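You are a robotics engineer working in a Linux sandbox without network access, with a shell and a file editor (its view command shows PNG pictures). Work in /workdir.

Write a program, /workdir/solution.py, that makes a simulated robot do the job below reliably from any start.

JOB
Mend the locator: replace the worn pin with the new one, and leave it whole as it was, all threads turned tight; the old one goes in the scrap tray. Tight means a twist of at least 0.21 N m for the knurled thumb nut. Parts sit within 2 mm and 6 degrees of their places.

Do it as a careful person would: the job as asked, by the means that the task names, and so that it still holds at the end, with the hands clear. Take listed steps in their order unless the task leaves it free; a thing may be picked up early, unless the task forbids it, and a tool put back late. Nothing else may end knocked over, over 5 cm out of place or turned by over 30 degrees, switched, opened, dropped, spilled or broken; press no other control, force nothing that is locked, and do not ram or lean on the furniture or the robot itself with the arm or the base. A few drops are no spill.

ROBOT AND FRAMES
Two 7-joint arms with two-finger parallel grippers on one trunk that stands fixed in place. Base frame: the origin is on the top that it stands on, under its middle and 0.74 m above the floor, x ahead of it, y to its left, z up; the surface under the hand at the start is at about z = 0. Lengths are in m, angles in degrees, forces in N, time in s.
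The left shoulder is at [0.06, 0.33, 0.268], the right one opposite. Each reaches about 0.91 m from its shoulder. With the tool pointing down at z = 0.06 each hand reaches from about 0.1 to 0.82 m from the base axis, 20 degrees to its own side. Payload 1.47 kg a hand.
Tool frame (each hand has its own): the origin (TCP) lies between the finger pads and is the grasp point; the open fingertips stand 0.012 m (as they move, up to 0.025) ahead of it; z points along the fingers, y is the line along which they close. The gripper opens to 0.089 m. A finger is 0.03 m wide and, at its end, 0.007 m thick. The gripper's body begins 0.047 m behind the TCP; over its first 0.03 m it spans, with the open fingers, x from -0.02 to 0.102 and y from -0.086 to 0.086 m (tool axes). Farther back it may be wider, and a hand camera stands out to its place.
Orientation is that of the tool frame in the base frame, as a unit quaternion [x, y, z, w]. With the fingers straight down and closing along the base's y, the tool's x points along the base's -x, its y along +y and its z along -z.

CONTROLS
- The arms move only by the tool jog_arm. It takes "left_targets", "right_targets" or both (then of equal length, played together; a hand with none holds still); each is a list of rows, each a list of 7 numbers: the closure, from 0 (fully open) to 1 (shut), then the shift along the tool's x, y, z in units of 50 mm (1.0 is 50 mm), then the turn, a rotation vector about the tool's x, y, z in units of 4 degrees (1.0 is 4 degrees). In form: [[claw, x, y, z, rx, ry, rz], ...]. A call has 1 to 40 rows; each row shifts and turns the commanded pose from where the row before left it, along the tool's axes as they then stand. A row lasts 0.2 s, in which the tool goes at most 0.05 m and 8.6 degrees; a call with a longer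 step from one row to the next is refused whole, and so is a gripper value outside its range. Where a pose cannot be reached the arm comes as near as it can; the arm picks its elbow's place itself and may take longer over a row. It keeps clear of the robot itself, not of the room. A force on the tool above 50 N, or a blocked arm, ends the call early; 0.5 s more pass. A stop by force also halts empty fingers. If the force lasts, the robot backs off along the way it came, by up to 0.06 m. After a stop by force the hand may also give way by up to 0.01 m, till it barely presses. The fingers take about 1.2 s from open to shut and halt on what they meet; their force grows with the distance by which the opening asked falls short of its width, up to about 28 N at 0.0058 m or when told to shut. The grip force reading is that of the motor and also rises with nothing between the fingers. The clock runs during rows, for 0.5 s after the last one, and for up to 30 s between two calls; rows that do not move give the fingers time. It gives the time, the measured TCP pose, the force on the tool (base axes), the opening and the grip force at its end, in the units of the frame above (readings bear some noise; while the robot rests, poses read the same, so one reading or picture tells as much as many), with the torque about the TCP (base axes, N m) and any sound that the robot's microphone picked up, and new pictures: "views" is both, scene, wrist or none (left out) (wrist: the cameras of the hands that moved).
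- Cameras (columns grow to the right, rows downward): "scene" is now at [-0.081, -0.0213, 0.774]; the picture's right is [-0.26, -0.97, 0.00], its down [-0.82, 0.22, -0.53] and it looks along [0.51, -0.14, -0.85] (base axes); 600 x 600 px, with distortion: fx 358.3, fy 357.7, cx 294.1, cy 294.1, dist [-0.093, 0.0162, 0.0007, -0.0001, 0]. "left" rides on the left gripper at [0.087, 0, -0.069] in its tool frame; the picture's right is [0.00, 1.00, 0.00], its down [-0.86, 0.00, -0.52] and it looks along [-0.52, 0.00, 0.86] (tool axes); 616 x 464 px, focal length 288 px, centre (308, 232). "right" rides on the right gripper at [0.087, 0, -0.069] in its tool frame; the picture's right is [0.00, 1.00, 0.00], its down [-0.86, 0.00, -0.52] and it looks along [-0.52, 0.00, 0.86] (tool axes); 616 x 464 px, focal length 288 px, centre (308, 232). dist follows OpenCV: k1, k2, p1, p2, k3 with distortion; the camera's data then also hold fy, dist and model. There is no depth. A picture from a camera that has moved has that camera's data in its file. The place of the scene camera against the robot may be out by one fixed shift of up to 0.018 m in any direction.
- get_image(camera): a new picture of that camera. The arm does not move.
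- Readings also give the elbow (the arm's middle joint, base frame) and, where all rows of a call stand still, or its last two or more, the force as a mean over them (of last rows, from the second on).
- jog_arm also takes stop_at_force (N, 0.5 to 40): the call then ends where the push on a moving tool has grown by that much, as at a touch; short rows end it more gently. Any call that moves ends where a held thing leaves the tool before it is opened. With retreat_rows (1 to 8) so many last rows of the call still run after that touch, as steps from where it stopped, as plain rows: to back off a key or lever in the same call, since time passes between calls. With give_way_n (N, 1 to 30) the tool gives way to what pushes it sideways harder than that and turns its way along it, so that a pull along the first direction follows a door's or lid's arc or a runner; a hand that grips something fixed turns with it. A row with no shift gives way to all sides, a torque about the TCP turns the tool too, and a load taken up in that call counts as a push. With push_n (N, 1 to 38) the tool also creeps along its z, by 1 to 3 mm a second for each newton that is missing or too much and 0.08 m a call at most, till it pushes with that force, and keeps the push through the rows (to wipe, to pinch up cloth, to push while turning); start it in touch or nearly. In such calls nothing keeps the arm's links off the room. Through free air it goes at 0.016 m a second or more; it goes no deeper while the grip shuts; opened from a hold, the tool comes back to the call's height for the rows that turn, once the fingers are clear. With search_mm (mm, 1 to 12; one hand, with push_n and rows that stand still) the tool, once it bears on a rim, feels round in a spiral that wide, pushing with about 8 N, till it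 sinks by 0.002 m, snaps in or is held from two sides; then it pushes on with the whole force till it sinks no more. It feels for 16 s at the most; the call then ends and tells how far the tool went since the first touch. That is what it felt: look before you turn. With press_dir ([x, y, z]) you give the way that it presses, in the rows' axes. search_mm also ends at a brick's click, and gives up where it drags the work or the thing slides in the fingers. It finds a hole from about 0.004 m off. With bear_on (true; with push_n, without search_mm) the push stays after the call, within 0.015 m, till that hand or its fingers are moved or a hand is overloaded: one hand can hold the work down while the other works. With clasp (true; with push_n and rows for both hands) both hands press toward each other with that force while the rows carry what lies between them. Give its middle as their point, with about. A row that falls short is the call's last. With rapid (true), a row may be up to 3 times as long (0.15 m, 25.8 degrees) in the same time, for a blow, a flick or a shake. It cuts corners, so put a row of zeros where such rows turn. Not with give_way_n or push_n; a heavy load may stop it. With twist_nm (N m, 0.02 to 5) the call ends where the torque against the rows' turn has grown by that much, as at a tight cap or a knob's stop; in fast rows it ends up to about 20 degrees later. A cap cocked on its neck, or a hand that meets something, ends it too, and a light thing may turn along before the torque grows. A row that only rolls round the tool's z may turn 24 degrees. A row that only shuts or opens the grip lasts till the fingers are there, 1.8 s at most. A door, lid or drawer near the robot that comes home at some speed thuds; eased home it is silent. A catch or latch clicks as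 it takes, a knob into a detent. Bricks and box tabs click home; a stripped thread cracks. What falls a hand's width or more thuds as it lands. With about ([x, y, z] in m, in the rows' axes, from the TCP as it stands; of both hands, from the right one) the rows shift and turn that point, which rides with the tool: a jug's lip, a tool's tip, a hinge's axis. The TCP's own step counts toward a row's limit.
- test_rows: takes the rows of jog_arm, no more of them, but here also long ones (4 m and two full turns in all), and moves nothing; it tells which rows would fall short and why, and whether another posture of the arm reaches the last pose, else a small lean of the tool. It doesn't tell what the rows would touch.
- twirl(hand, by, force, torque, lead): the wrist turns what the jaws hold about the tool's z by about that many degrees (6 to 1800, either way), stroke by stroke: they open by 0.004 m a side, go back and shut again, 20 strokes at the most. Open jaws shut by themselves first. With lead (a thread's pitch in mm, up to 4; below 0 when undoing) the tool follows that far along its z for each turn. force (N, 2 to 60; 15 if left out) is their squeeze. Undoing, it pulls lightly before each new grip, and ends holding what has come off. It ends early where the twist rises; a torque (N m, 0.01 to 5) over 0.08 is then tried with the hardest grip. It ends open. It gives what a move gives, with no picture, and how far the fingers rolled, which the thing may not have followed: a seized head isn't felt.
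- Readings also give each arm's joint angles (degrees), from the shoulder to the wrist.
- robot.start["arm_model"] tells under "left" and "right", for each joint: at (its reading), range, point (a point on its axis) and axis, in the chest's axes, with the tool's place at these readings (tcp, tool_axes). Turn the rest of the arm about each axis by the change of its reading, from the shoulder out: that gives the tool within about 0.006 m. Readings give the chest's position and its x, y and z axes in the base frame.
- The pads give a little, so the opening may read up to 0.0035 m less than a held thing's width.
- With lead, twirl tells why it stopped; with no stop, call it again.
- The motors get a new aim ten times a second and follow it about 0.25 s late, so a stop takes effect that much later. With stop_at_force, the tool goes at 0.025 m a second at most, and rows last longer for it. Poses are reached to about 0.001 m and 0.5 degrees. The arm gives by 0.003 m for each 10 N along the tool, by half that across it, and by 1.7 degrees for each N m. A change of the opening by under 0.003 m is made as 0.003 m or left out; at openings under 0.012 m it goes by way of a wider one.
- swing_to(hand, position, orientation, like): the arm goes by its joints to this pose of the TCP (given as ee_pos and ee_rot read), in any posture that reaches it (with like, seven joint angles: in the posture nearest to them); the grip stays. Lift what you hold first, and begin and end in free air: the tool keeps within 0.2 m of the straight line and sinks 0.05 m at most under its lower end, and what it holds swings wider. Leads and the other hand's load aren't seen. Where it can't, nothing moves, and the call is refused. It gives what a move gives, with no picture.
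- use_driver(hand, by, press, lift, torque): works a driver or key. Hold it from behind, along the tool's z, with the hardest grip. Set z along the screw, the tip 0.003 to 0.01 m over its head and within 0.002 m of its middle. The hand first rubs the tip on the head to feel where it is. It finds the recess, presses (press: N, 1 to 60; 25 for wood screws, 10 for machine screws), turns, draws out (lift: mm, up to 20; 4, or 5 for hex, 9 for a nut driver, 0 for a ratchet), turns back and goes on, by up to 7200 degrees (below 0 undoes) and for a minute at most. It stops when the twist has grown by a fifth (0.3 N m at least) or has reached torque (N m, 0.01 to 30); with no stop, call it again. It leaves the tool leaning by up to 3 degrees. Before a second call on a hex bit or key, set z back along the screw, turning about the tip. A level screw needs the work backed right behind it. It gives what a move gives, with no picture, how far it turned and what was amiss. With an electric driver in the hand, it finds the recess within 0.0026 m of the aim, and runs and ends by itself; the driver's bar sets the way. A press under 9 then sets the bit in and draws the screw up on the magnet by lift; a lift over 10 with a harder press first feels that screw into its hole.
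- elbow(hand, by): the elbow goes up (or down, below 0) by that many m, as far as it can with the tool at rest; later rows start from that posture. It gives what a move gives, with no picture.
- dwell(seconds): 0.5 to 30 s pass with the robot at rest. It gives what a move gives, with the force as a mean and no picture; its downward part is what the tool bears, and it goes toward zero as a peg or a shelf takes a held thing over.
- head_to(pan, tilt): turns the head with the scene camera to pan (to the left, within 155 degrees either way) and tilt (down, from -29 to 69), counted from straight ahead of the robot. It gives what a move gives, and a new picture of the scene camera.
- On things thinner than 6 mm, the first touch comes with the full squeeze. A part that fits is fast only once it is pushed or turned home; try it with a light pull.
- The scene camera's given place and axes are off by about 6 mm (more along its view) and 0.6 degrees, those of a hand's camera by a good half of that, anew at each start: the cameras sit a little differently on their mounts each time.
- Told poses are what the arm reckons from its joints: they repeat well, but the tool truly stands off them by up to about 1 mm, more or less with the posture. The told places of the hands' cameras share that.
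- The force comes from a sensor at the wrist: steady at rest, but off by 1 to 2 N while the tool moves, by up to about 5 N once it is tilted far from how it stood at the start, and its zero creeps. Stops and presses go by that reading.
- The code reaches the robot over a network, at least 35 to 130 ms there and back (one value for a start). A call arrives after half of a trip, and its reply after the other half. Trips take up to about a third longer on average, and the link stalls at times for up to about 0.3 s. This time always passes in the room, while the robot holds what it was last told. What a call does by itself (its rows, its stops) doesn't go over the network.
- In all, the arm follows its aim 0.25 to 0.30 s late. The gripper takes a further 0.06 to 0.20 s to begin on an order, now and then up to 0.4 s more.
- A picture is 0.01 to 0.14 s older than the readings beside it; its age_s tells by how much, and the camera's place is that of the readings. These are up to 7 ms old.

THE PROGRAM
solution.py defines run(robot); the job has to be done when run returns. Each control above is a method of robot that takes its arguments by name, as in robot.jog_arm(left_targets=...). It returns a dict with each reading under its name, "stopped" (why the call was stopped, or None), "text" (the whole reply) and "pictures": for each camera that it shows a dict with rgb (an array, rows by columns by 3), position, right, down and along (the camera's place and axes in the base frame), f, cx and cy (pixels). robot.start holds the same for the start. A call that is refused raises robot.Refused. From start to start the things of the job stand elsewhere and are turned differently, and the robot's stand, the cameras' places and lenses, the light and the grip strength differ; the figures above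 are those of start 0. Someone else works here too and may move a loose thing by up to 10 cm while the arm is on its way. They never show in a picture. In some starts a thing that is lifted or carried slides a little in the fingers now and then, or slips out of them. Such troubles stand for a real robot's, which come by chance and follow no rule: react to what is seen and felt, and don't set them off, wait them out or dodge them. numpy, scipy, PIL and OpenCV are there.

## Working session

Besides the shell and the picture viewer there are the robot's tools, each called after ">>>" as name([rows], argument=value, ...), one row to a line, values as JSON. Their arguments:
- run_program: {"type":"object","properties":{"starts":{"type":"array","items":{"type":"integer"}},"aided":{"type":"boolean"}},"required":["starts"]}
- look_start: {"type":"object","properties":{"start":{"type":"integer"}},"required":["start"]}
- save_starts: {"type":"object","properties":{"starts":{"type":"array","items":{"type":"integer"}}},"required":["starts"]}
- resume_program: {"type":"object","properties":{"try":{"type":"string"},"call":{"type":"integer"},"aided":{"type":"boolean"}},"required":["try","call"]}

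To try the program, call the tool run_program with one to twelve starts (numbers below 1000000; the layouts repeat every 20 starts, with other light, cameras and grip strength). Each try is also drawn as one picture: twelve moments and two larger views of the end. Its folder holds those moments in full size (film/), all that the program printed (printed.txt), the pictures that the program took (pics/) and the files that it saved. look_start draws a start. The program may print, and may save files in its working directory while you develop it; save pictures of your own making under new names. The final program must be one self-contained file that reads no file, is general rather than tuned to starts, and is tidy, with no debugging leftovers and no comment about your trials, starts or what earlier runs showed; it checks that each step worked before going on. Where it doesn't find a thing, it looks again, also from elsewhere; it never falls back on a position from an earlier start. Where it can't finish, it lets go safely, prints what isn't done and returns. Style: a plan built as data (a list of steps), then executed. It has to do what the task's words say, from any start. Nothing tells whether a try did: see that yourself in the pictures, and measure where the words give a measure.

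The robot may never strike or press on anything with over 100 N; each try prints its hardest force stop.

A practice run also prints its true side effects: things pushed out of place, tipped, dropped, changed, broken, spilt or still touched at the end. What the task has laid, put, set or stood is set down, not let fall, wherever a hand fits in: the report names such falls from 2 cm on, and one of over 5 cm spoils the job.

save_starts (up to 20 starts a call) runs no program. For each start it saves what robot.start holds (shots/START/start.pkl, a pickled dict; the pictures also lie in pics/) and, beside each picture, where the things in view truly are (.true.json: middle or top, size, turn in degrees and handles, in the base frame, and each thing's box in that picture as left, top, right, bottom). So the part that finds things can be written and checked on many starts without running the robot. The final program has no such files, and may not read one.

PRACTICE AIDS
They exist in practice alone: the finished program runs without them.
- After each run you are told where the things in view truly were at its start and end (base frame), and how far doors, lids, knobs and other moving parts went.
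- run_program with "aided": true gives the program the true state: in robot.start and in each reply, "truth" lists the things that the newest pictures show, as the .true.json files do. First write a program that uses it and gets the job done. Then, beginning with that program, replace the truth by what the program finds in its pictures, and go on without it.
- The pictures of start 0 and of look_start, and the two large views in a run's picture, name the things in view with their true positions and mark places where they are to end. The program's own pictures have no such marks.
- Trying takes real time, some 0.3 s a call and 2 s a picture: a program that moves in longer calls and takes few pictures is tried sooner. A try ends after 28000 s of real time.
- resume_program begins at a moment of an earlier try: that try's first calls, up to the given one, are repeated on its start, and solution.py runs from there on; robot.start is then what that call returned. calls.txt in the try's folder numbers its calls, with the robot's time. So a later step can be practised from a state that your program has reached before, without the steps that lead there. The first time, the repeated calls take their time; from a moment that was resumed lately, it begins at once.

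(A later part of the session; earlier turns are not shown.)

>>> run_program(starts=[200,201,202,203,204,205,206,207,208,209,210,211])

```text
start 200: the program ran to its end; ended at 790 s after 492 calls; force stops 0; side effects: none; picture: runs/036_start200/film.png
truly, at the start (base frame, m): new pin middle [0.34, 0.15, 0.053], turned -90.0 degrees; blue keeper plate middle [0.285, -0.05, 0.11], turned -90.0 degrees; black rest block middle [0.285, -0.05, 0.127], turned -90.0 degrees; knurled thumb nut middle [0.285, -0.008, 0.141], turned -90.0 degrees; knurled thumb nut middle [0.285, -0.092, 0.141], turned -90.0 degrees; worn pin middle [0.285, -0.05, 0.124], turned -90.0 degrees; loc scrap top [0.408, -0.337, 0.004], turned -126.0 degrees; leaflet middle [0.543, 0.077, 0.133], turned -91.0 degrees; scrap tray middle [0.408, -0.337, 0.018], turned -126.0 degrees
truly, at the end (base frame, m): blue keeper plate middle [0.285, -0.049, 0.11], turned -90.0 degrees; black rest block middle [0.285, -0.049, 0.127], turned -90.0 degrees; knurled thumb nut middle [0.285, -0.008, 0.141], turned -32.0 degrees; knurled thumb nut middle [0.285, -0.092, 0.141], turned 2.0 degrees; worn pin middle [0.407, -0.334, 0.013], turned -16.0 degrees; loc scrap top [0.408, -0.337, 0.004], turned -126.0 degrees; scrap tray middle [0.408, -0.337, 0.018], turned -126.0 degrees
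The locator is mended.

start 201: the program ran to its end; ended at 788 s after 496 calls; force stops 0; side effects: none; picture: runs/036_start201/film.png
truly, at the start (base frame, m): new pin middle [0.39, 0.25, 0.053], turned -90.0 degrees; blue keeper plate middle [0.335, 0.05, 0.11], turned -90.0 degrees; black rest block middle [0.335, 0.05, 0.127], turned -90.0 degrees; knurled thumb nut middle [0.335, 0.092, 0.141], turned -90.0 degrees; knurled thumb nut middle [0.335, 0.008, 0.141], turned -90.0 degrees; worn pin middle [0.335, 0.05, 0.124], turned -90.0 degrees; loc scrap top [0.434, -0.244, 0.004], turned -74.0 degrees; scrap tray middle [0.434, -0.244, 0.018], turned -74.0 degrees; leaflet middle [0.583, 0.126, 0.133], turned -91.0 degrees
truly, at the end (base frame, m): new pin middle [0.335, 0.05, 0.124], turned -90.0 degrees; blue keeper plate middle [0.335, 0.05, 0.11], turned -90.0 degrees; black rest block middle [0.335, 0.05, 0.127], turned -89.0 degrees; knurled thumb nut middle [0.335, 0.092, 0.141], turned -28.0 degrees; knurled thumb nut middle [0.335, 0.008, 0.141], turned 23.0 degrees; worn pin middle [0.433, -0.244, 0.013], turned 35.0 degrees; loc scrap top [0.434, -0.244, 0.004], turned -74.0 degrees; scrap tray middle [0.434, -0.244, 0.018], turned -74.0 degrees
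The locator is mended.

start 202: the program ran to its end; ended at 786 s after 476 calls; force stops 0; side effects: none; picture: runs/036_start202/film.png
truly, at the start (base frame, m): new pin middle [0.34, 0.35, 0.053], turned -90.0 degrees; blue keeper plate middle [0.285, 0.15, 0.11], turned -90.0 degrees; black rest block middle [0.285, 0.15, 0.127], turned -90.0 degrees; knurled thumb nut middle [0.285, 0.192, 0.141], turned -90.0 degrees; knurled thumb nut middle [0.285, 0.108, 0.141], turned -90.0 degrees; worn pin middle [0.285, 0.15, 0.124], turned -90.0 degrees; loc scrap top [0.266, -0.116, 0.004], turned -120.0 degrees; leaflet middle [0.608, 0.158, 0.133], turned -95.0 degrees; scrap tray middle [0.266, -0.116, 0.018], turned -120.0 degrees
truly, at the end (base frame, m): new pin middle [0.285, 0.15, 0.124], turned -121.0 degrees; blue keeper plate middle [0.285, 0.15, 0.11], turned -90.0 degrees; black rest block middle [0.286, 0.15, 0.127], turned -90.0 degrees; knurled thumb nut middle [0.285, 0.192, 0.141], turned 6.0 degrees; knurled thumb nut middle [0.285, 0.108, 0.141], turned -73.0 degrees; worn pin middle [0.272, -0.115, 0.013], turned -160.0 degrees; loc scrap top [0.266, -0.116, 0.004], turned -120.0 degrees
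The locator is mended.

start 203: the program ran to its end; ended at 839 s after 512 calls; force stops 0; side effects: none; picture: runs/036_start203/film.png
truly, at the start (base frame, m): new pin middle [0.29, 0.35, 0.053], turned -90.0 degrees; blue keeper plate middle [0.235, 0.15, 0.11], turned -90.0 degrees; black rest block middle [0.235, 0.15, 0.127], turned -90.0 degrees; knurled thumb nut middle [0.235, 0.192, 0.141], turned -90.0 degrees; knurled thumb nut middle [0.235, 0.108, 0.141], turned -90.0 degrees; worn pin middle [0.235, 0.15, 0.124], turned -90.0 degrees; loc scrap top [0.284, -0.124, 0.004], turned -112.0 degrees; leaflet middle [0.538, 0.198, 0.133], turned -103.0 degrees; scrap tray middle [0.284, -0.124, 0.018], turned -112.0 degrees
truly, at the end (base frame, m): new pin middle [0.235, 0.15, 0.124], turned -135.0 degrees; blue keeper plate middle [0.235, 0.15, 0.11], turned -89.0 degrees; black rest block middle [0.235, 0.15, 0.127], turned -90.0 degrees; knurled thumb nut middle [0.235, 0.192, 0.141], turned -24.0 degrees; knurled thumb nut middle [0.235, 0.108, 0.141], turned -45.0 degrees; worn pin middle [0.289, -0.124, 0.013], turned 171.0 degrees; loc scrap top [0.284, -0.123, 0.004], turned -112.0 degrees
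The locator is mended.

start 204: the program ran to its end; ended at 795 s after 500 calls; force stops 0; side effects: none; picture: runs/036_start204/film.png
truly, at the start (base frame, m): new pin middle [0.34, 0.2, 0.053], turned -90.0 degrees; blue keeper plate middle [0.285, 0.0, 0.11], turned -90.0 degrees; black rest block middle [0.285, 0.0, 0.127], turned -90.0 degrees; knurled thumb nut middle [0.285, 0.042, 0.141], turned -90.0 degrees; knurled thumb nut middle [0.285, -0.042, 0.141], turned -90.0 degrees; worn pin middle [0.285, 0.0, 0.124], turned -90.0 degrees; loc scrap top [0.444, -0.267, 0.004], turned -112.0 degrees; leaflet middle [0.499, 0.129, 0.133], turned -80.0 degrees; scrap tray middle [0.444, -0.267, 0.018], turned -112.0 degrees
truly, at the end (base frame, m): new pin middle [0.285, 0.0, 0.124], turned -165.0 degrees; blue keeper plate middle [0.285, 0.0, 0.11], turned -90.0 degrees; black rest block middle [0.285, 0.0, 0.127], turned -90.0 degrees; knurled thumb nut middle [0.285, 0.042, 0.141], turned -30.0 degrees; knurled thumb nut middle [0.285, -0.042, 0.141], turned 1.0 degrees; worn pin middle [0.445, -0.264, 0.014], turned 140.0 degrees; loc scrap top [0.444, -0.267, 0.004], turned -112.0 degrees; scrap tray middle [0.444, -0.267, 0.018], turned -112.0 degrees
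The locator is mended.

start 205: the program ran to its end; ended at 784 s after 500 calls; force stops 0; side effects: none; picture: runs/036_start205/film.png
truly, at the start (base frame, m): new pin middle [0.39, 0.3, 0.053], turned -90.0 degrees; blue keeper plate middle [0.335, 0.1, 0.11], turned -90.0 degrees; black rest block middle [0.335, 0.1, 0.127], turned -90.0 degrees; knurled thumb nut middle [0.335, 0.142, 0.141], turned -90.0 degrees; knurled thumb nut middle [0.335, 0.058, 0.141], turned -90.0 degrees; worn pin middle [0.335, 0.1, 0.124], turned -90.0 degrees; loc scrap top [0.527, -0.144, 0.004], turned -113.0 degrees; leaflet middle [0.548, 0.211, 0.133], turned -95.0 degrees; scrap tray middle [0.527, -0.144, 0.018], turned -113.0 degrees
truly, at the end (base frame, m): new pin middle [0.335, 0.1, 0.124], turned -30.0 degrees; blue keeper plate middle [0.335, 0.1, 0.11], turned -90.0 degrees; black rest block middle [0.335, 0.1, 0.127], turned -90.0 degrees; knurled thumb nut middle [0.335, 0.142, 0.141], turned -164.0 degrees; knurled thumb nut middle [0.335, 0.058, 0.141], turned -64.0 degrees; worn pin middle [0.52, -0.145, 0.013], turned -3.0 degrees; loc scrap top [0.527, -0.144, 0.004], turned -113.0 degrees
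The locator is mended.

start 206: the program ran to its end; ended at 848 s after 543 calls; force stops 0; side effects: none; picture: runs/036_start206/film.png
truly, at the start (base frame, m): new pin middle [0.29, 0.35, 0.053], turned -90.0 degrees; blue keeper plate middle [0.235, 0.15, 0.11], turned -90.0 degrees; black rest block middle [0.235, 0.15, 0.127], turned -90.0 degrees; knurled thumb nut middle [0.235, 0.192, 0.141], turned -90.0 degrees; knurled thumb nut middle [0.235, 0.108, 0.141], turned -90.0 degrees; worn pin middle [0.235, 0.15, 0.124], turned -90.0 degrees; loc scrap top [0.253, -0.157, 0.004], turned -116.0 degrees; leaflet middle [0.512, 0.19, 0.133], turned -87.0 degrees; scrap tray middle [0.253, -0.157, 0.018], turned -116.0 degrees
truly, at the end (base frame, m): new pin middle [0.235, 0.15, 0.124], turned -151.0 degrees; blue keeper plate middle [0.235, 0.15, 0.11], turned -90.0 degrees; black rest block middle [0.235, 0.15, 0.127], turned -90.0 degrees; knurled thumb nut middle [0.235, 0.192, 0.141], turned -43.0 degrees; knurled thumb nut middle [0.235, 0.108, 0.141], turned -66.0 degrees; worn pin middle [0.259, -0.154, 0.013], turned -163.0 degrees; loc scrap top [0.253, -0.157, 0.004], turned -116.0 degrees
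The locator is mended.

start 207: the program ran to its end; ended at 781 s after 492 calls; force stops 0; side effects: none; picture: runs/036_start207/film.png
truly, at the start (base frame, m): new pin middle [0.34, 0.15, 0.053], turned -90.0 degrees; blue keeper plate middle [0.285, -0.05, 0.11], turned -90.0 degrees; black rest block middle [0.285, -0.05, 0.127], turned -90.0 degrees; knurled thumb nut middle [0.285, -0.008, 0.141], turned -90.0 degrees; knurled thumb nut middle [0.285, -0.092, 0.141], turned -90.0 degrees; worn pin middle [0.285, -0.05, 0.124], turned -90.0 degrees; loc scrap top [0.293, -0.265, 0.004], turned -99.0 degrees; scrap tray middle [0.293, -0.265, 0.018], turned -99.0 degrees; leaflet middle [0.623, 0.033, 0.133], turned -88.0 degrees
truly, at the end (base frame, m): new pin middle [0.285, -0.05, 0.124], turned -136.0 degrees; blue keeper plate middle [0.285, -0.05, 0.11], turned -90.0 degrees; black rest block middle [0.285, -0.051, 0.127], turned -90.0 degrees; knurled thumb nut middle [0.285, -0.008, 0.141], turned 3.0 degrees; knurled thumb nut middle [0.285, -0.092, 0.141], turned -40.0 degrees; worn pin middle [0.298, -0.264, 0.013], turned 157.0 degrees; loc scrap top [0.293, -0.265, 0.004], turned -99.0 degrees; scrap tray middle [0.293, -0.265, 0.018], turned -99.0 degrees
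The locator is mended.

start 208: the program ran to its end; ended at 821 s after 490 calls; force stops 0; side effects: none; picture: runs/036_start208/film.png
truly, at the start (base frame, m): new pin middle [0.29, 0.15, 0.053], turned -90.0 degrees; blue keeper plate middle [0.235, -0.05, 0.11], turned -90.0 degrees; black rest block middle [0.235, -0.05, 0.127], turned -90.0 degrees; knurled thumb nut middle [0.235, -0.008, 0.141], turned -90.0 degrees; knurled thumb nut middle [0.235, -0.092, 0.141], turned -90.0 degrees; worn pin middle [0.235, -0.05, 0.124], turned -90.0 degrees; loc scrap top [0.325, -0.33, 0.004], turned -76.0 degrees; leaflet middle [0.547, -0.151, 0.133], turned -98.0 degrees; scrap tray middle [0.325, -0.33, 0.018], turned -76.0 degrees
truly, at the end (base frame, m): new pin middle [0.235, -0.05, 0.124], turned -133.0 degrees; blue keeper plate middle [0.235, -0.05, 0.11], turned -90.0 degrees; black rest block middle [0.235, -0.05, 0.127], turned -89.0 degrees; knurled thumb nut middle [0.235, -0.008, 0.141], turned -137.0 degrees; knurled thumb nut middle [0.235, -0.092, 0.141], turned -35.0 degrees; worn pin middle [0.318, -0.331, 0.013], turned 32.0 degrees; loc scrap top [0.325, -0.33, 0.004], turned -76.0 degrees; scrap tray middle [0.325, -0.33, 0.018], turned -76.0 degrees
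The locator is mended.

start 209: the program ran to its end; ended at 785 s after 503 calls; force stops 0; side effects: none; picture: runs/036_start209/film.png
truly, at the start (base frame, m): new pin middle [0.39, 0.3, 0.053], turned -90.0 degrees; blue keeper plate middle [0.335, 0.1, 0.11], turned -90.0 degrees; black rest block middle [0.335, 0.1, 0.127], turned -90.0 degrees; knurled thumb nut middle [0.335, 0.142, 0.141], turned -90.0 degrees; knurled thumb nut middle [0.335, 0.058, 0.141], turned -90.0 degrees; worn pin middle [0.335, 0.1, 0.124], turned -90.0 degrees; loc scrap top [0.322, -0.096, 0.004], turned -116.0 degrees; leaflet middle [0.574, 0.178, 0.133], turned -85.0 degrees; scrap tray middle [0.322, -0.096, 0.018], turned -116.0 degrees
truly, at the end (base frame, m): new pin middle [0.335, 0.1, 0.124], turned -31.0 degrees; blue keeper plate middle [0.335, 0.1, 0.11], turned -90.0 degrees; black rest block middle [0.335, 0.101, 0.127], turned -90.0 degrees; knurled thumb nut middle [0.335, 0.142, 0.141], turned -165.0 degrees; knurled thumb nut middle [0.335, 0.058, 0.141], turned -41.0 degrees; worn pin middle [0.326, -0.094, 0.014], turned 165.0 degrees; loc scrap top [0.322, -0.096, 0.004], turned -116.0 degrees
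The locator is mended.

start 210: the program ran to its end; ended at 811 s after 498 calls; force stops 0; side effects: none; picture: runs/036_start210/film.png
truly, at the start (base frame, m): new pin middle [0.39, 0.25, 0.053], turned -90.0 degrees; blue keeper plate middle [0.335, 0.05, 0.11], turned -90.0 degrees; black rest block middle [0.335, 0.05, 0.127], turned -90.0 degrees; knurled thumb nut middle [0.335, 0.092, 0.141], turned -90.0 degrees; knurled thumb nut middle [0.335, 0.008, 0.141], turned -90.0 degrees; worn pin middle [0.335, 0.05, 0.124], turned -90.0 degrees; loc scrap top [0.344, -0.192, 0.004], turned -56.0 degrees; leaflet middle [0.607, -0.02, 0.133], turned -92.0 degrees; scrap tray middle [0.344, -0.192, 0.018], turned -56.0 degrees
truly, at the end (base frame, m): new pin middle [0.335, 0.05, 0.124], turned -90.0 degrees; blue keeper plate middle [0.335, 0.05, 0.11], turned -90.0 degrees; black rest block middle [0.334, 0.05, 0.127], turned -90.0 degrees; knurled thumb nut middle [0.335, 0.092, 0.141], turned -121.0 degrees; knurled thumb nut middle [0.335, 0.008, 0.141], turned -27.0 degrees; worn pin middle [0.34, -0.192, 0.014], turned -165.0 degrees; loc scrap top [0.344, -0.192, 0.004], turned -56.0 degrees
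The locator is mended.

start 211: the program ran to its end; ended at 818 s after 495 calls; force stops 0; side effects: none; picture: runs/036_start211/film.png
truly, at the start (base frame, m): new pin middle [0.34, 0.35, 0.053], turned -90.0 degrees; blue keeper plate middle [0.285, 0.15, 0.11], turned -90.0 degrees; black rest block middle [0.285, 0.15, 0.127], turned -90.0 degrees; knurled thumb nut middle [0.285, 0.192, 0.141], turned -90.0 degrees; knurled thumb nut middle [0.285, 0.108, 0.141], turned -90.0 degrees; worn pin middle [0.285, 0.15, 0.124], turned -90.0 degrees; loc scrap top [0.428, -0.113, 0.004], turned -75.0 degrees; scrap tray middle [0.428, -0.113, 0.018], turned -75.0 degrees; leaflet middle [0.569, 0.238, 0.133], turned -88.0 degrees
truly, at the end (base frame, m): new pin middle [0.285, 0.15, 0.124], turned -120.0 degrees; blue keeper plate middle [0.285, 0.15, 0.11], turned -90.0 degrees; black rest block middle [0.285, 0.149, 0.127], turned -90.0 degrees; knurled thumb nut middle [0.285, 0.192, 0.141], turned -48.0 degrees; knurled thumb nut middle [0.285, 0.108, 0.141], turned -178.0 degrees; worn pin middle [0.428, -0.115, 0.014], turned 176.0 degrees; loc scrap top [0.428, -0.113, 0.004], turned -75.0 degrees
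The locator is mended.
```

View /workdir/runs/036_start200/film.png

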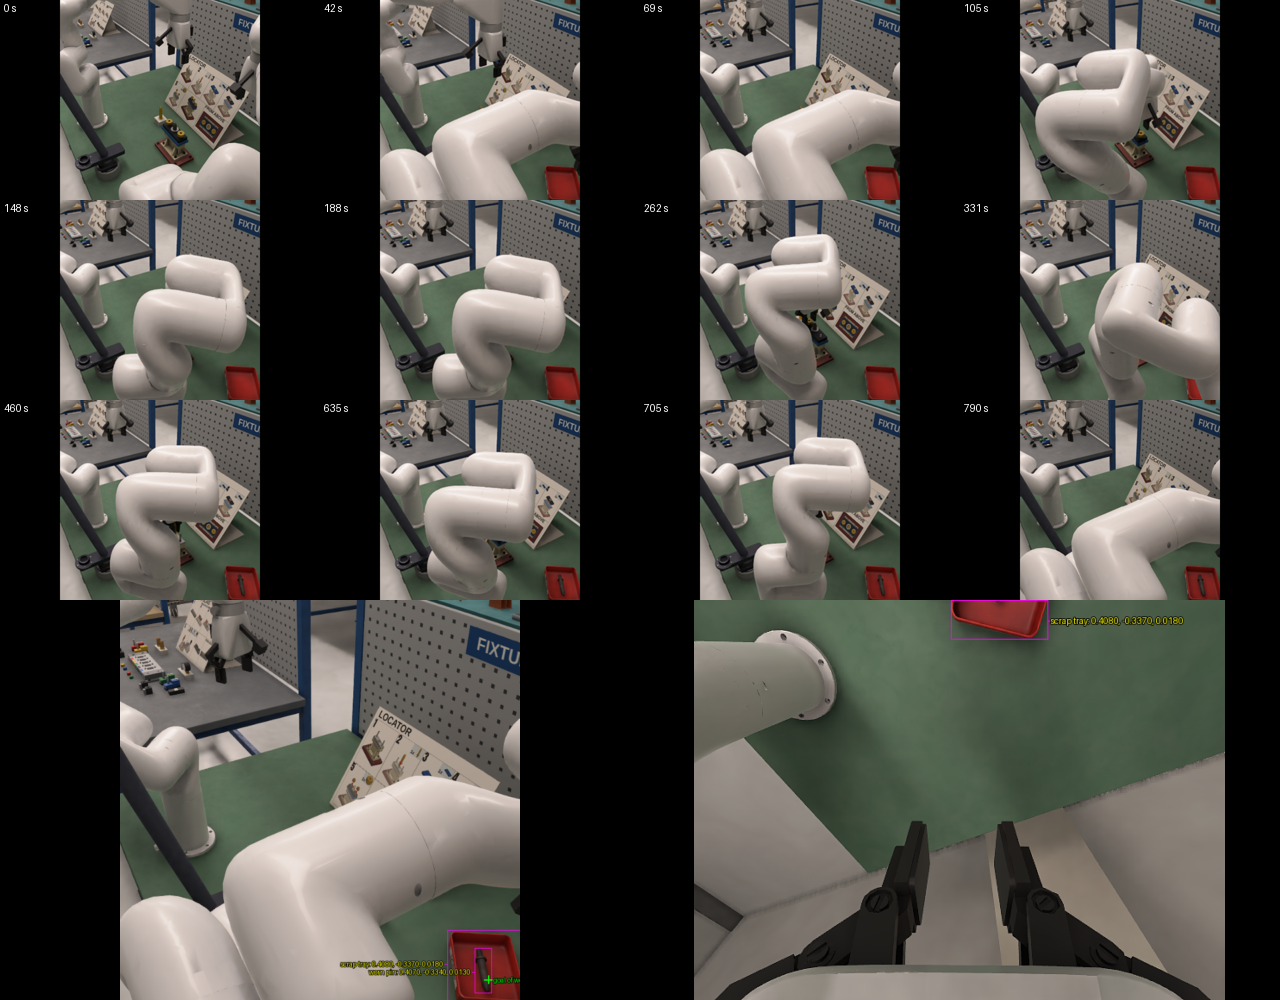

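```bash
cd /workdir; ls runs/036_start200 | grep -v "^v[0-9]" | head -40; ls runs/036_start200/film; for d in runs/036_*; do echo -n "$d: "; grep -B1 "open_to<tighten" $d/moves.txt | grep "^\[[0-9]*\] twist<tighten" | grep -o " T[-0-9.]*" | tr -d '\n'; echo -n "  seats:"; grep SEAT $d/moves.txt | grep -o "rise[-0-9.]*" | tr '\n' ' '; echo " sounds: $(grep -c -i 'heard\|sound' $d/moves.txt) cannot $(grep -c CANNOT $d/moves.txt) unwind $(grep -c unwind $d/moves.txt) measure $(grep -c MEASURE $d/moves.txt)"; done
```

```text
calls.txt
chart00.png
chart01.png
chart02.png
chart03.png
chart04.png
chart05.png
chart06.png
chart07.png
chart08.png
chart09.png
chart10.png
chart11.png
chart12.png
chart13.png
film
film.png
moves.txt
pics
printed.txt
solution.py
state00.b64
state01.b64
state02.b64
state03.b64
state04.b64
state05.b64
state06.b64
state07.b64
state08.b64
state09.b64
state10.b64
state11.b64
state12.b64
state13.b64
views.jsonl
00_0s.png
01_42s.png
02_69s.png
03_105s.png
04_148s.png
05_188s.png
06_262s.png
07_331s.png
08_460s.png
09_635s.png
10_705s.png
11_790s.png
runs/036_start200:  T0.39 T0.38 T0.37  seats:rise0.0 rise-0.8 rise-0.0 rise0.3 rise0.2 rise-0.1  sounds: 0 cannot 0 unwind 0 measure 0
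runs/036_start201:  T0.40 T0.46 T0.40  seats:rise-0.8 rise-0.3 rise0.1 rise0.4 rise-0.1 rise-0.1  sounds: 0 cannot 0 unwind 0 measure 0
runs/036_start202:  T0.44 T0.35 T0.41  seats:rise-0.4 rise-0.1 rise-0.2 rise-0.3 rise0.0 rise-0.0  sounds: 0 cannot 0 unwind 0 measure 0
runs/036_start203:  T0.36 T0.33 T0.34  seats:rise-0.5 rise-0.3 rise0.3 rise-0.3 rise-0.5 rise-0.1  sounds: 0 cannot 0 unwind 0 measure 0
runs/036_start204:  T0.39 T0.40 T0.32  seats:rise-0.6 rise-0.7 rise-0.7 rise-0.4 rise0.2 rise-0.2  sounds: 0 cannot 0 unwind 0 measure 0
runs/036_start205:  T0.45 T0.39 T0.45  seats:rise-0.9 rise0.0 rise-0.0 rise0.2 rise0.4 rise-0.1  sounds: 0 cannot 0 unwind 0 measure 0
runs/036_start206:  T0.32 T0.29 T0.30  seats:rise-0.6 rise-0.6 rise0.1 rise-0.3 rise-0.3 rise-0.2  sounds: 0 cannot 1 unwind 0 measure 0
runs/036_start207:  T0.33 T0.41 T0.35  seats:rise-0.9 rise-0.2 rise-0.1 rise-0.5 rise0.1 rise-0.2  sounds: 0 cannot 0 unwind 0 measure 0
runs/036_start208:  T0.33 T0.43 T0.43  seats:rise-1.1 rise-0.6 rise0.2 rise-0.5 rise0.1 rise-0.1  sounds: 0 cannot 0 unwind 0 measure 0
runs/036_start209:  T0.34 T0.39 T0.34  seats:rise-0.8 rise-0.5 rise-0.9 rise0.5 rise0.4 rise0.2  sounds: 0 cannot 0 unwind 0 measure 0
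runs/036_start210:  T0.31 T0.32 T0.34  seats:rise-0.8 rise-0.7 rise-0.3 rise0.0 rise-0.1 rise-0.1  sounds: 0 cannot 0 unwind 0 measure 0
runs/036_start211:  T0.46 T0.35 T0.39  seats:rise-0.9 rise-0.3 rise0.3 rise-0.0 rise0.5 rise0.1  sounds: 0 cannot 0 unwind 0 measure 0
```

```bash
cd /workdir; cat > dev/lastviews.py <<'E'
import sys,glob,json,cv2,numpy as np
ims=[]
for d in sorted(glob.glob(f'/workdir/runs/{sys.argv[1]}_*')):
    v=[json.loads(l) for l in open(d+'/views.jsonl')]
    n=[x['n'] for x in v if x['who'].startswith('rise')][-1]
    im=cv2.imread(f'{d}/v{n:03d}.png')[60:400,150:470].copy(); cv2.putText(im,d[-3:],(5,20),0,.7,(0,255,255),2); ims.append(im)
while len(ims)%4: ims.append(ims[0]*0)
cv2.imwrite('/tmp/last.png',np.vstack([np.hstack(ims[i:i+4]) for i in range(0,len(ims),4)]))
E
python dev/lastviews.py 036; ls runs/036_start200/pics | wc -l; ls runs/036_start200/pics | tail -4
```

```text
128
540_right.json
540_right.png
543_right.json
543_right.png
```

View /tmp/last.png

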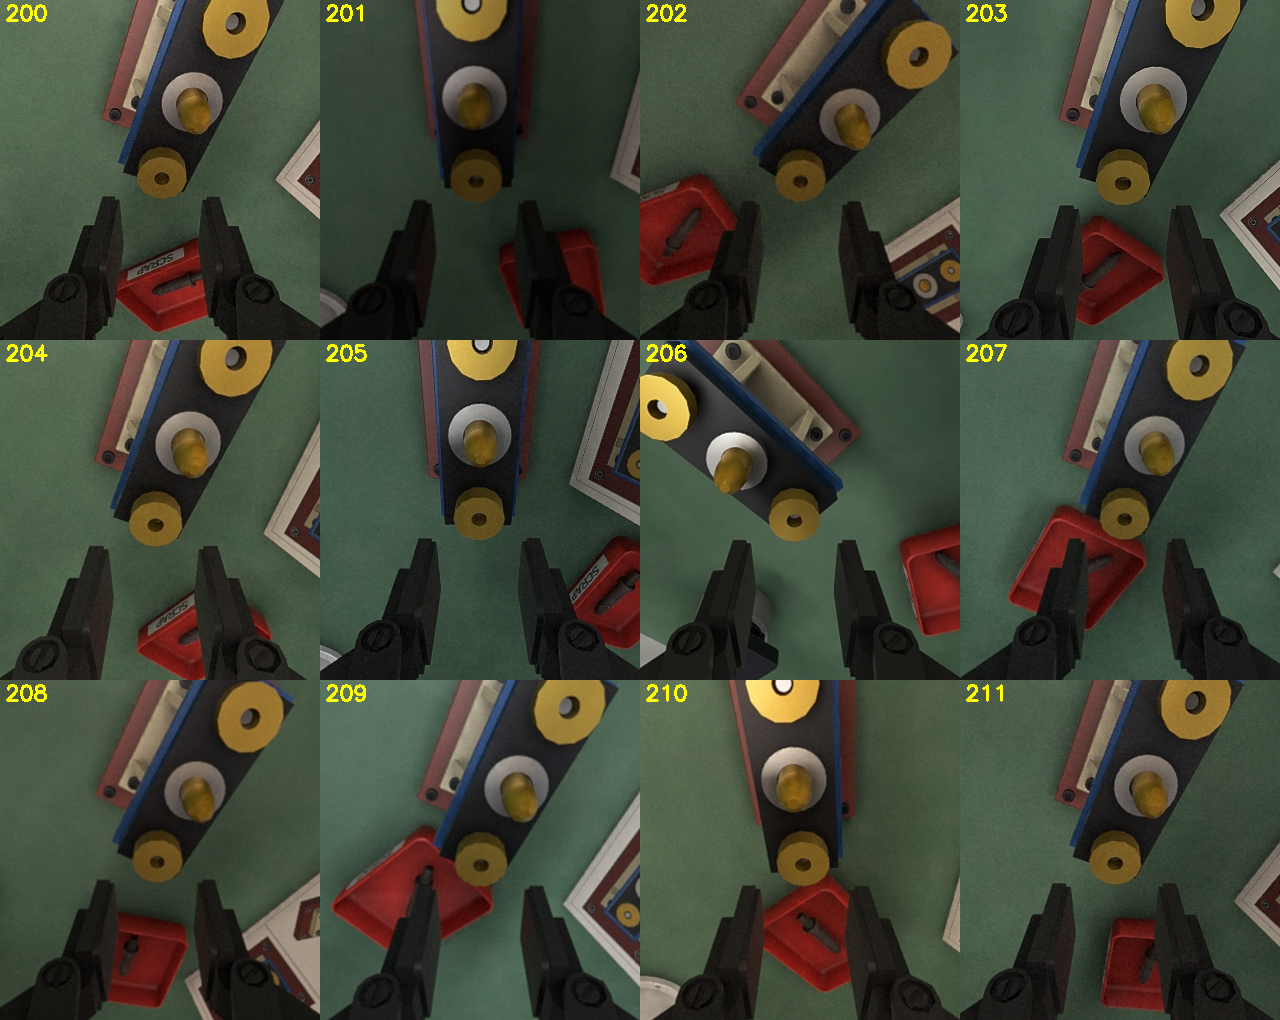

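>>> run_program(starts=[212,213,214,215,216,217,218,219,1000,1003,1006,1009])

```text
start 212: the program ran to its end; ended at 818 s after 507 calls; force stops 0; side effects: none; picture: runs/037_start212/film.png
truly, at the start (base frame, m): new pin middle [0.29, 0.2, 0.053], turned -90.0 degrees; blue keeper plate middle [0.235, 0.0, 0.11], turned -90.0 degrees; black rest block middle [0.235, 0.0, 0.127], turned -90.0 degrees; knurled thumb nut middle [0.235, 0.042, 0.141], turned -90.0 degrees; knurled thumb nut middle [0.235, -0.042, 0.141], turned -90.0 degrees; worn pin middle [0.235, 0.0, 0.124], turned -90.0 degrees; loc scrap top [0.316, -0.292, 0.004], turned -65.0 degrees; leaflet middle [0.538, -0.029, 0.133], turned -96.0 degrees; scrap tray middle [0.316, -0.292, 0.018], turned -65.0 degrees
truly, at the end (base frame, m): new pin middle [0.235, 0.0, 0.124], turned -135.0 degrees; blue keeper plate middle [0.235, -0.001, 0.11], turned -90.0 degrees; black rest block middle [0.235, -0.001, 0.127], turned -90.0 degrees; knurled thumb nut middle [0.235, 0.042, 0.141], turned -43.0 degrees; knurled thumb nut middle [0.235, -0.042, 0.141], turned -22.0 degrees; worn pin middle [0.319, -0.292, 0.014], turned -172.0 degrees; loc scrap top [0.316, -0.292, 0.004], turned -65.0 degrees; scrap tray middle [0.316, -0.292, 0.018], turned -65.0 degrees
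The locator is mended.

start 213: the program ran to its end; ended at 818 s after 491 calls; force stops 0; side effects: none; picture: runs/037_start213/film.png
truly, at the start (base frame, m): new pin middle [0.39, 0.25, 0.053], turned -90.0 degrees; blue keeper plate middle [0.335, 0.05, 0.11], turned -90.0 degrees; black rest block middle [0.335, 0.05, 0.127], turned -90.0 degrees; knurled thumb nut middle [0.335, 0.092, 0.141], turned -90.0 degrees; knurled thumb nut middle [0.335, 0.008, 0.141], turned -90.0 degrees; worn pin middle [0.335, 0.05, 0.124], turned -90.0 degrees; loc scrap top [0.435, -0.19, 0.004], turned -110.0 degrees; leaflet middle [0.594, 0.149, 0.133], turned -81.0 degrees; scrap tray middle [0.435, -0.19, 0.018], turned -110.0 degrees
truly, at the end (base frame, m): new pin middle [0.335, 0.05, 0.124], turned -135.0 degrees; blue keeper plate middle [0.335, 0.05, 0.11], turned -90.0 degrees; black rest block middle [0.335, 0.049, 0.127], turned -90.0 degrees; knurled thumb nut middle [0.335, 0.092, 0.141], turned 23.0 degrees; knurled thumb nut middle [0.335, 0.008, 0.141], turned -40.0 degrees; worn pin middle [0.43, -0.19, 0.014], turned -12.0 degrees; loc scrap top [0.435, -0.19, 0.004], turned -110.0 degrees
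The locator is mended.

start 214: the program ran to its end; ended at 782 s after 490 calls; force stops 0; side effects: none; picture: runs/037_start214/film.png
truly, at the start (base frame, m): new pin middle [0.34, 0.2, 0.053], turned -90.0 degrees; blue keeper plate middle [0.285, 0.0, 0.11], turned -90.0 degrees; black rest block middle [0.285, 0.0, 0.127], turned -90.0 degrees; knurled thumb nut middle [0.285, 0.042, 0.141], turned -90.0 degrees; knurled thumb nut middle [0.285, -0.042, 0.141], turned -90.0 degrees; worn pin middle [0.285, 0.0, 0.124], turned -90.0 degrees; loc scrap top [0.269, -0.2, 0.004], turned -59.0 degrees; leaflet middle [0.583, 0.071, 0.133], turned -92.0 degrees; scrap tray middle [0.269, -0.2, 0.018], turned -59.0 degrees
truly, at the end (base frame, m): new pin middle [0.285, 0.0, 0.124], turned -133.0 degrees; blue keeper plate middle [0.285, 0.001, 0.11], turned -90.0 degrees; black rest block middle [0.285, 0.001, 0.127], turned -90.0 degrees; knurled thumb nut middle [0.285, 0.042, 0.141], turned -19.0 degrees; knurled thumb nut middle [0.285, -0.042, 0.141], turned 7.0 degrees; worn pin middle [0.263, -0.202, 0.013], turned 49.0 degrees; loc scrap top [0.269, -0.2, 0.004], turned -59.0 degrees; scrap tray middle [0.269, -0.2, 0.018], turned -59.0 degrees
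The locator is mended.

start 215: the program ran to its end; ended at 825 s after 499 calls; force stops 0; side effects: none; picture: runs/037_start215/film.png
truly, at the start (base frame, m): new pin middle [0.34, 0.2, 0.053], turned -90.0 degrees; blue keeper plate middle [0.285, 0.0, 0.11], turned -90.0 degrees; black rest block middle [0.285, 0.0, 0.127], turned -90.0 degrees; knurled thumb nut middle [0.285, 0.042, 0.141], turned -90.0 degrees; knurled thumb nut middle [0.285, -0.042, 0.141], turned -90.0 degrees; worn pin middle [0.285, 0.0, 0.124], turned -90.0 degrees; loc scrap top [0.28, -0.243, 0.004], turned -91.0 degrees; leaflet middle [0.507, 0.129, 0.133], turned -92.0 degrees; scrap tray middle [0.28, -0.243, 0.018], turned -91.0 degrees
truly, at the end (base frame, m): new pin middle [0.285, 0.0, 0.124], turned -147.0 degrees; blue keeper plate middle [0.285, 0.0, 0.11], turned -90.0 degrees; black rest block middle [0.285, 0.001, 0.127], turned -90.0 degrees; knurled thumb nut middle [0.385, 0.191, 0.013], turned 43.0 degrees; knurled thumb nut middle [0.285, -0.042, 0.141], turned 29.0 degrees; worn pin middle [0.282, -0.241, 0.013], turned -160.0 degrees; loc scrap top [0.28, -0.243, 0.004], turned -91.0 degrees; scrap tray middle [0.28, -0.243, 0.018], turned -91.0 degrees
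screw on the second nut: the fingers did not close on the second nut
screw on the second nut: the right arm fell short of its aim
screw on the second nut: the fingers did not close on the second nut
screw on the second nut: the fingers did not close on the second nut
screw on the second nut: the fingers did not close on the second nut
screw on the second nut: the fingers did not close on the second nut
screw on the second nut: the fingers did not close on the second nut
screw on the second nut: the fingers did not close on the second nut
Not done: screw on the second nut; make sure that the first nut is still tight; make sure that the worn pin still lies in the tray; take the hands clear

start 216: the program ran to its end; ended at 771 s after 490 calls; force stops 0; side effects: none; picture: runs/037_start216/film.png
truly, at the start (base frame, m): new pin middle [0.39, 0.25, 0.053], turned -90.0 degrees; blue keeper plate middle [0.335, 0.05, 0.11], turned -90.0 degrees; black rest block middle [0.335, 0.05, 0.127], turned -90.0 degrees; knurled thumb nut middle [0.335, 0.092, 0.141], turned -90.0 degrees; knurled thumb nut middle [0.335, 0.008, 0.141], turned -90.0 degrees; worn pin middle [0.335, 0.05, 0.124], turned -90.0 degrees; loc scrap top [0.317, -0.174, 0.004], turned -58.0 degrees; scrap tray middle [0.317, -0.174, 0.018], turned -58.0 degrees; leaflet middle [0.625, 0.019, 0.133], turned -89.0 degrees
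truly, at the end (base frame, m): new pin middle [0.335, 0.05, 0.124], turned -90.0 degrees; blue keeper plate middle [0.335, 0.05, 0.11], turned -90.0 degrees; black rest block middle [0.335, 0.049, 0.127], turned -90.0 degrees; knurled thumb nut middle [0.335, 0.092, 0.141], turned 32.0 degrees; knurled thumb nut middle [0.335, 0.008, 0.141], turned 20.0 degrees; worn pin middle [0.313, -0.176, 0.013], turned 51.0 degrees; loc scrap top [0.317, -0.174, 0.004], turned -58.0 degrees
The locator is mended.

start 217: the program ran to its end; ended at 807 s after 511 calls; force stops 0; side effects: none; picture: runs/037_start217/film.png
truly, at the start (base frame, m): new pin middle [0.34, 0.2, 0.053], turned -90.0 degrees; blue keeper plate middle [0.285, 0.0, 0.11], turned -90.0 degrees; black rest block middle [0.285, 0.0, 0.127], turned -90.0 degrees; knurled thumb nut middle [0.285, 0.042, 0.141], turned -90.0 degrees; knurled thumb nut middle [0.285, -0.042, 0.141], turned -90.0 degrees; worn pin middle [0.285, 0.0, 0.124], turned -90.0 degrees; loc scrap top [0.342, -0.211, 0.004], turned -90.0 degrees; leaflet middle [0.578, -0.036, 0.133], turned -100.0 degrees; scrap tray middle [0.342, -0.211, 0.018], turned -90.0 degrees
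truly, at the end (base frame, m): new pin middle [0.285, 0.0, 0.124], turned -135.0 degrees; blue keeper plate middle [0.285, 0.0, 0.11], turned -90.0 degrees; black rest block middle [0.285, -0.001, 0.127], turned -90.0 degrees; knurled thumb nut middle [0.285, 0.042, 0.141], turned -20.0 degrees; knurled thumb nut middle [0.285, -0.042, 0.141], turned 41.0 degrees; worn pin middle [0.341, -0.212, 0.014], turned 163.0 degrees; loc scrap top [0.342, -0.211, 0.004], turned -90.0 degrees; scrap tray middle [0.342, -0.211, 0.018], turned -90.0 degrees
The locator is mended.

start 218: the program ran to its end; ended at 792 s after 503 calls; force stops 0; side effects: none; picture: runs/037_start218/film.png
truly, at the start (base frame, m): new pin middle [0.39, 0.25, 0.053], turned -90.0 degrees; blue keeper plate middle [0.335, 0.05, 0.11], turned -90.0 degrees; black rest block middle [0.335, 0.05, 0.127], turned -90.0 degrees; knurled thumb nut middle [0.335, 0.092, 0.141], turned -90.0 degrees; knurled thumb nut middle [0.335, 0.008, 0.141], turned -90.0 degrees; worn pin middle [0.335, 0.05, 0.124], turned -90.0 degrees; loc scrap top [0.298, -0.168, 0.004], turned -105.0 degrees; scrap tray middle [0.298, -0.168, 0.018], turned -105.0 degrees; leaflet middle [0.652, 0.165, 0.133], turned -89.0 degrees
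truly, at the end (base frame, m): new pin middle [0.335, 0.05, 0.124], turned -90.0 degrees; blue keeper plate middle [0.335, 0.05, 0.11], turned -90.0 degrees; black rest block middle [0.335, 0.05, 0.127], turned -90.0 degrees; knurled thumb nut middle [0.335, 0.092, 0.141], turned 13.0 degrees; knurled thumb nut middle [0.335, 0.008, 0.141], turned -67.0 degrees; worn pin middle [0.297, -0.165, 0.013], turned 37.0 degrees; loc scrap top [0.298, -0.168, 0.004], turned -105.0 degrees
The locator is mended.

start 219: the program ran to its end; ended at 875 s after 509 calls; force stops 0; side effects: none; picture: runs/037_start219/film.png
truly, at the start (base frame, m): new pin middle [0.34, 0.35, 0.053], turned -90.0 degrees; blue keeper plate middle [0.285, 0.15, 0.11], turned -90.0 degrees; black rest block middle [0.285, 0.15, 0.127], turned -90.0 degrees; knurled thumb nut middle [0.285, 0.192, 0.141], turned -90.0 degrees; knurled thumb nut middle [0.285, 0.108, 0.141], turned -90.0 degrees; worn pin middle [0.285, 0.15, 0.124], turned -90.0 degrees; loc scrap top [0.257, -0.088, 0.004], turned -118.0 degrees; leaflet middle [0.56, 0.095, 0.133], turned -91.0 degrees; scrap tray middle [0.257, -0.088, 0.018], turned -118.0 degrees
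truly, at the end (base frame, m): new pin middle [0.285, 0.15, 0.124], turned -121.0 degrees; blue keeper plate middle [0.285, 0.15, 0.11], turned -90.0 degrees; black rest block middle [0.285, 0.15, 0.127], turned -90.0 degrees; knurled thumb nut middle [0.285, 0.192, 0.141], turned -2.0 degrees; knurled thumb nut middle [0.285, 0.108, 0.141], turned -1.0 degrees; worn pin middle [0.264, -0.084, 0.014], turned -170.0 degrees; loc scrap top [0.257, -0.088, 0.004], turned -118.0 degrees
The locator is mended.

start 1000: the program ran to its end; ended at 817 s after 519 calls; force stops 0; side effects: none; picture: runs/037_start1000/film.png
truly, at the start (base frame, m): new pin middle [0.34, 0.15, 0.053], turned -90.0 degrees; blue keeper plate middle [0.285, -0.05, 0.11], turned -90.0 degrees; black rest block middle [0.285, -0.05, 0.127], turned -90.0 degrees; knurled thumb nut middle [0.285, -0.008, 0.141], turned -90.0 degrees; knurled thumb nut middle [0.285, -0.092, 0.141], turned -90.0 degrees; worn pin middle [0.285, -0.05, 0.124], turned -90.0 degrees; loc scrap top [0.408, -0.337, 0.004], turned -126.0 degrees; leaflet middle [0.543, 0.077, 0.133], turned -91.0 degrees; scrap tray middle [0.408, -0.337, 0.018], turned -126.0 degrees
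truly, at the end (base frame, m): new pin middle [0.285, -0.05, 0.124], turned -135.0 degrees; blue keeper plate middle [0.285, -0.05, 0.11], turned -90.0 degrees; black rest block middle [0.285, -0.05, 0.127], turned -90.0 degrees; knurled thumb nut middle [0.285, -0.008, 0.141], turned -41.0 degrees; knurled thumb nut middle [0.285, -0.092, 0.141], turned 1.0 degrees; worn pin middle [0.405, -0.334, 0.013], turned -17.0 degrees; loc scrap top [0.408, -0.337, 0.004], turned -126.0 degrees; scrap tray middle [0.408, -0.337, 0.018], turned -126.0 degrees
The locator is mended.

start 1003: the program ran to its end; ended at 824 s after 507 calls; force stops 0; side effects: none; picture: runs/037_start1003/film.png
truly, at the start (base frame, m): new pin middle [0.29, 0.35, 0.053], turned -90.0 degrees; blue keeper plate middle [0.235, 0.15, 0.11], turned -90.0 degrees; black rest block middle [0.235, 0.15, 0.127], turned -90.0 degrees; knurled thumb nut middle [0.235, 0.192, 0.141], turned -90.0 degrees; knurled thumb nut middle [0.235, 0.108, 0.141], turned -90.0 degrees; worn pin middle [0.235, 0.15, 0.124], turned -90.0 degrees; loc scrap top [0.284, -0.124, 0.004], turned -112.0 degrees; leaflet middle [0.538, 0.198, 0.133], turned -103.0 degrees; scrap tray middle [0.284, -0.124, 0.018], turned -112.0 degrees
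truly, at the end (base frame, m): new pin middle [0.235, 0.15, 0.124], turned -151.0 degrees; blue keeper plate middle [0.235, 0.151, 0.11], turned -90.0 degrees; black rest block middle [0.235, 0.15, 0.127], turned -90.0 degrees; knurled thumb nut middle [0.235, 0.192, 0.141], turned -37.0 degrees; knurled thumb nut middle [0.235, 0.108, 0.141], turned -49.0 degrees; worn pin middle [0.289, -0.124, 0.013], turned 177.0 degrees; loc scrap top [0.284, -0.124, 0.004], turned -112.0 degrees
The locator is mended.

start 1006: the program ran to its end; ended at 843 s after 511 calls; force stops 0; side effects: none; picture: runs/037_start1006/film.png
truly, at the start (base frame, m): new pin middle [0.29, 0.35, 0.053], turned -90.0 degrees; blue keeper plate middle [0.235, 0.15, 0.11], turned -90.0 degrees; black rest block middle [0.235, 0.15, 0.127], turned -90.0 degrees; knurled thumb nut middle [0.235, 0.192, 0.141], turned -90.0 degrees; knurled thumb nut middle [0.235, 0.108, 0.141], turned -90.0 degrees; worn pin middle [0.235, 0.15, 0.124], turned -90.0 degrees; loc scrap top [0.253, -0.157, 0.004], turned -116.0 degrees; leaflet middle [0.512, 0.19, 0.133], turned -87.0 degrees; scrap tray middle [0.253, -0.157, 0.018], turned -116.0 degrees
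truly, at the end (base frame, m): new pin middle [0.235, 0.15, 0.124], turned -151.0 degrees; blue keeper plate middle [0.235, 0.151, 0.11], turned -90.0 degrees; black rest block middle [0.236, 0.151, 0.127], turned -90.0 degrees; knurled thumb nut middle [0.235, 0.192, 0.141], turned -42.0 degrees; knurled thumb nut middle [0.235, 0.108, 0.141], turned -67.0 degrees; worn pin middle [0.255, -0.157, 0.013], turned -158.0 degrees; loc scrap top [0.253, -0.157, 0.004], turned -116.0 degrees
The locator is mended.

start 1009: the program ran to its end; ended at 825 s after 493 calls; force stops 0; side effects: none; picture: runs/037_start1009/film.png
truly, at the start (base frame, m): new pin middle [0.39, 0.3, 0.053], turned -90.0 degrees; blue keeper plate middle [0.335, 0.1, 0.11], turned -90.0 degrees; black rest block middle [0.335, 0.1, 0.127], turned -90.0 degrees; knurled thumb nut middle [0.335, 0.142, 0.141], turned -90.0 degrees; knurled thumb nut middle [0.335, 0.058, 0.141], turned -90.0 degrees; worn pin middle [0.335, 0.1, 0.124], turned -90.0 degrees; loc scrap top [0.322, -0.096, 0.004], turned -116.0 degrees; leaflet middle [0.574, 0.178, 0.133], turned -85.0 degrees; scrap tray middle [0.322, -0.096, 0.018], turned -116.0 degrees
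truly, at the end (base frame, m): new pin middle [0.335, 0.1, 0.124], turned -30.0 degrees; blue keeper plate middle [0.336, 0.1, 0.11], turned -90.0 degrees; black rest block middle [0.335, 0.101, 0.127], turned -91.0 degrees; knurled thumb nut middle [0.335, 0.142, 0.141], turned -163.0 degrees; knurled thumb nut middle [0.335, 0.058, 0.141], turned -44.0 degrees; worn pin middle [0.327, -0.095, 0.014], turned 166.0 degrees; loc scrap top [0.322, -0.096, 0.004], turned -116.0 degrees
The locator is mended.
```

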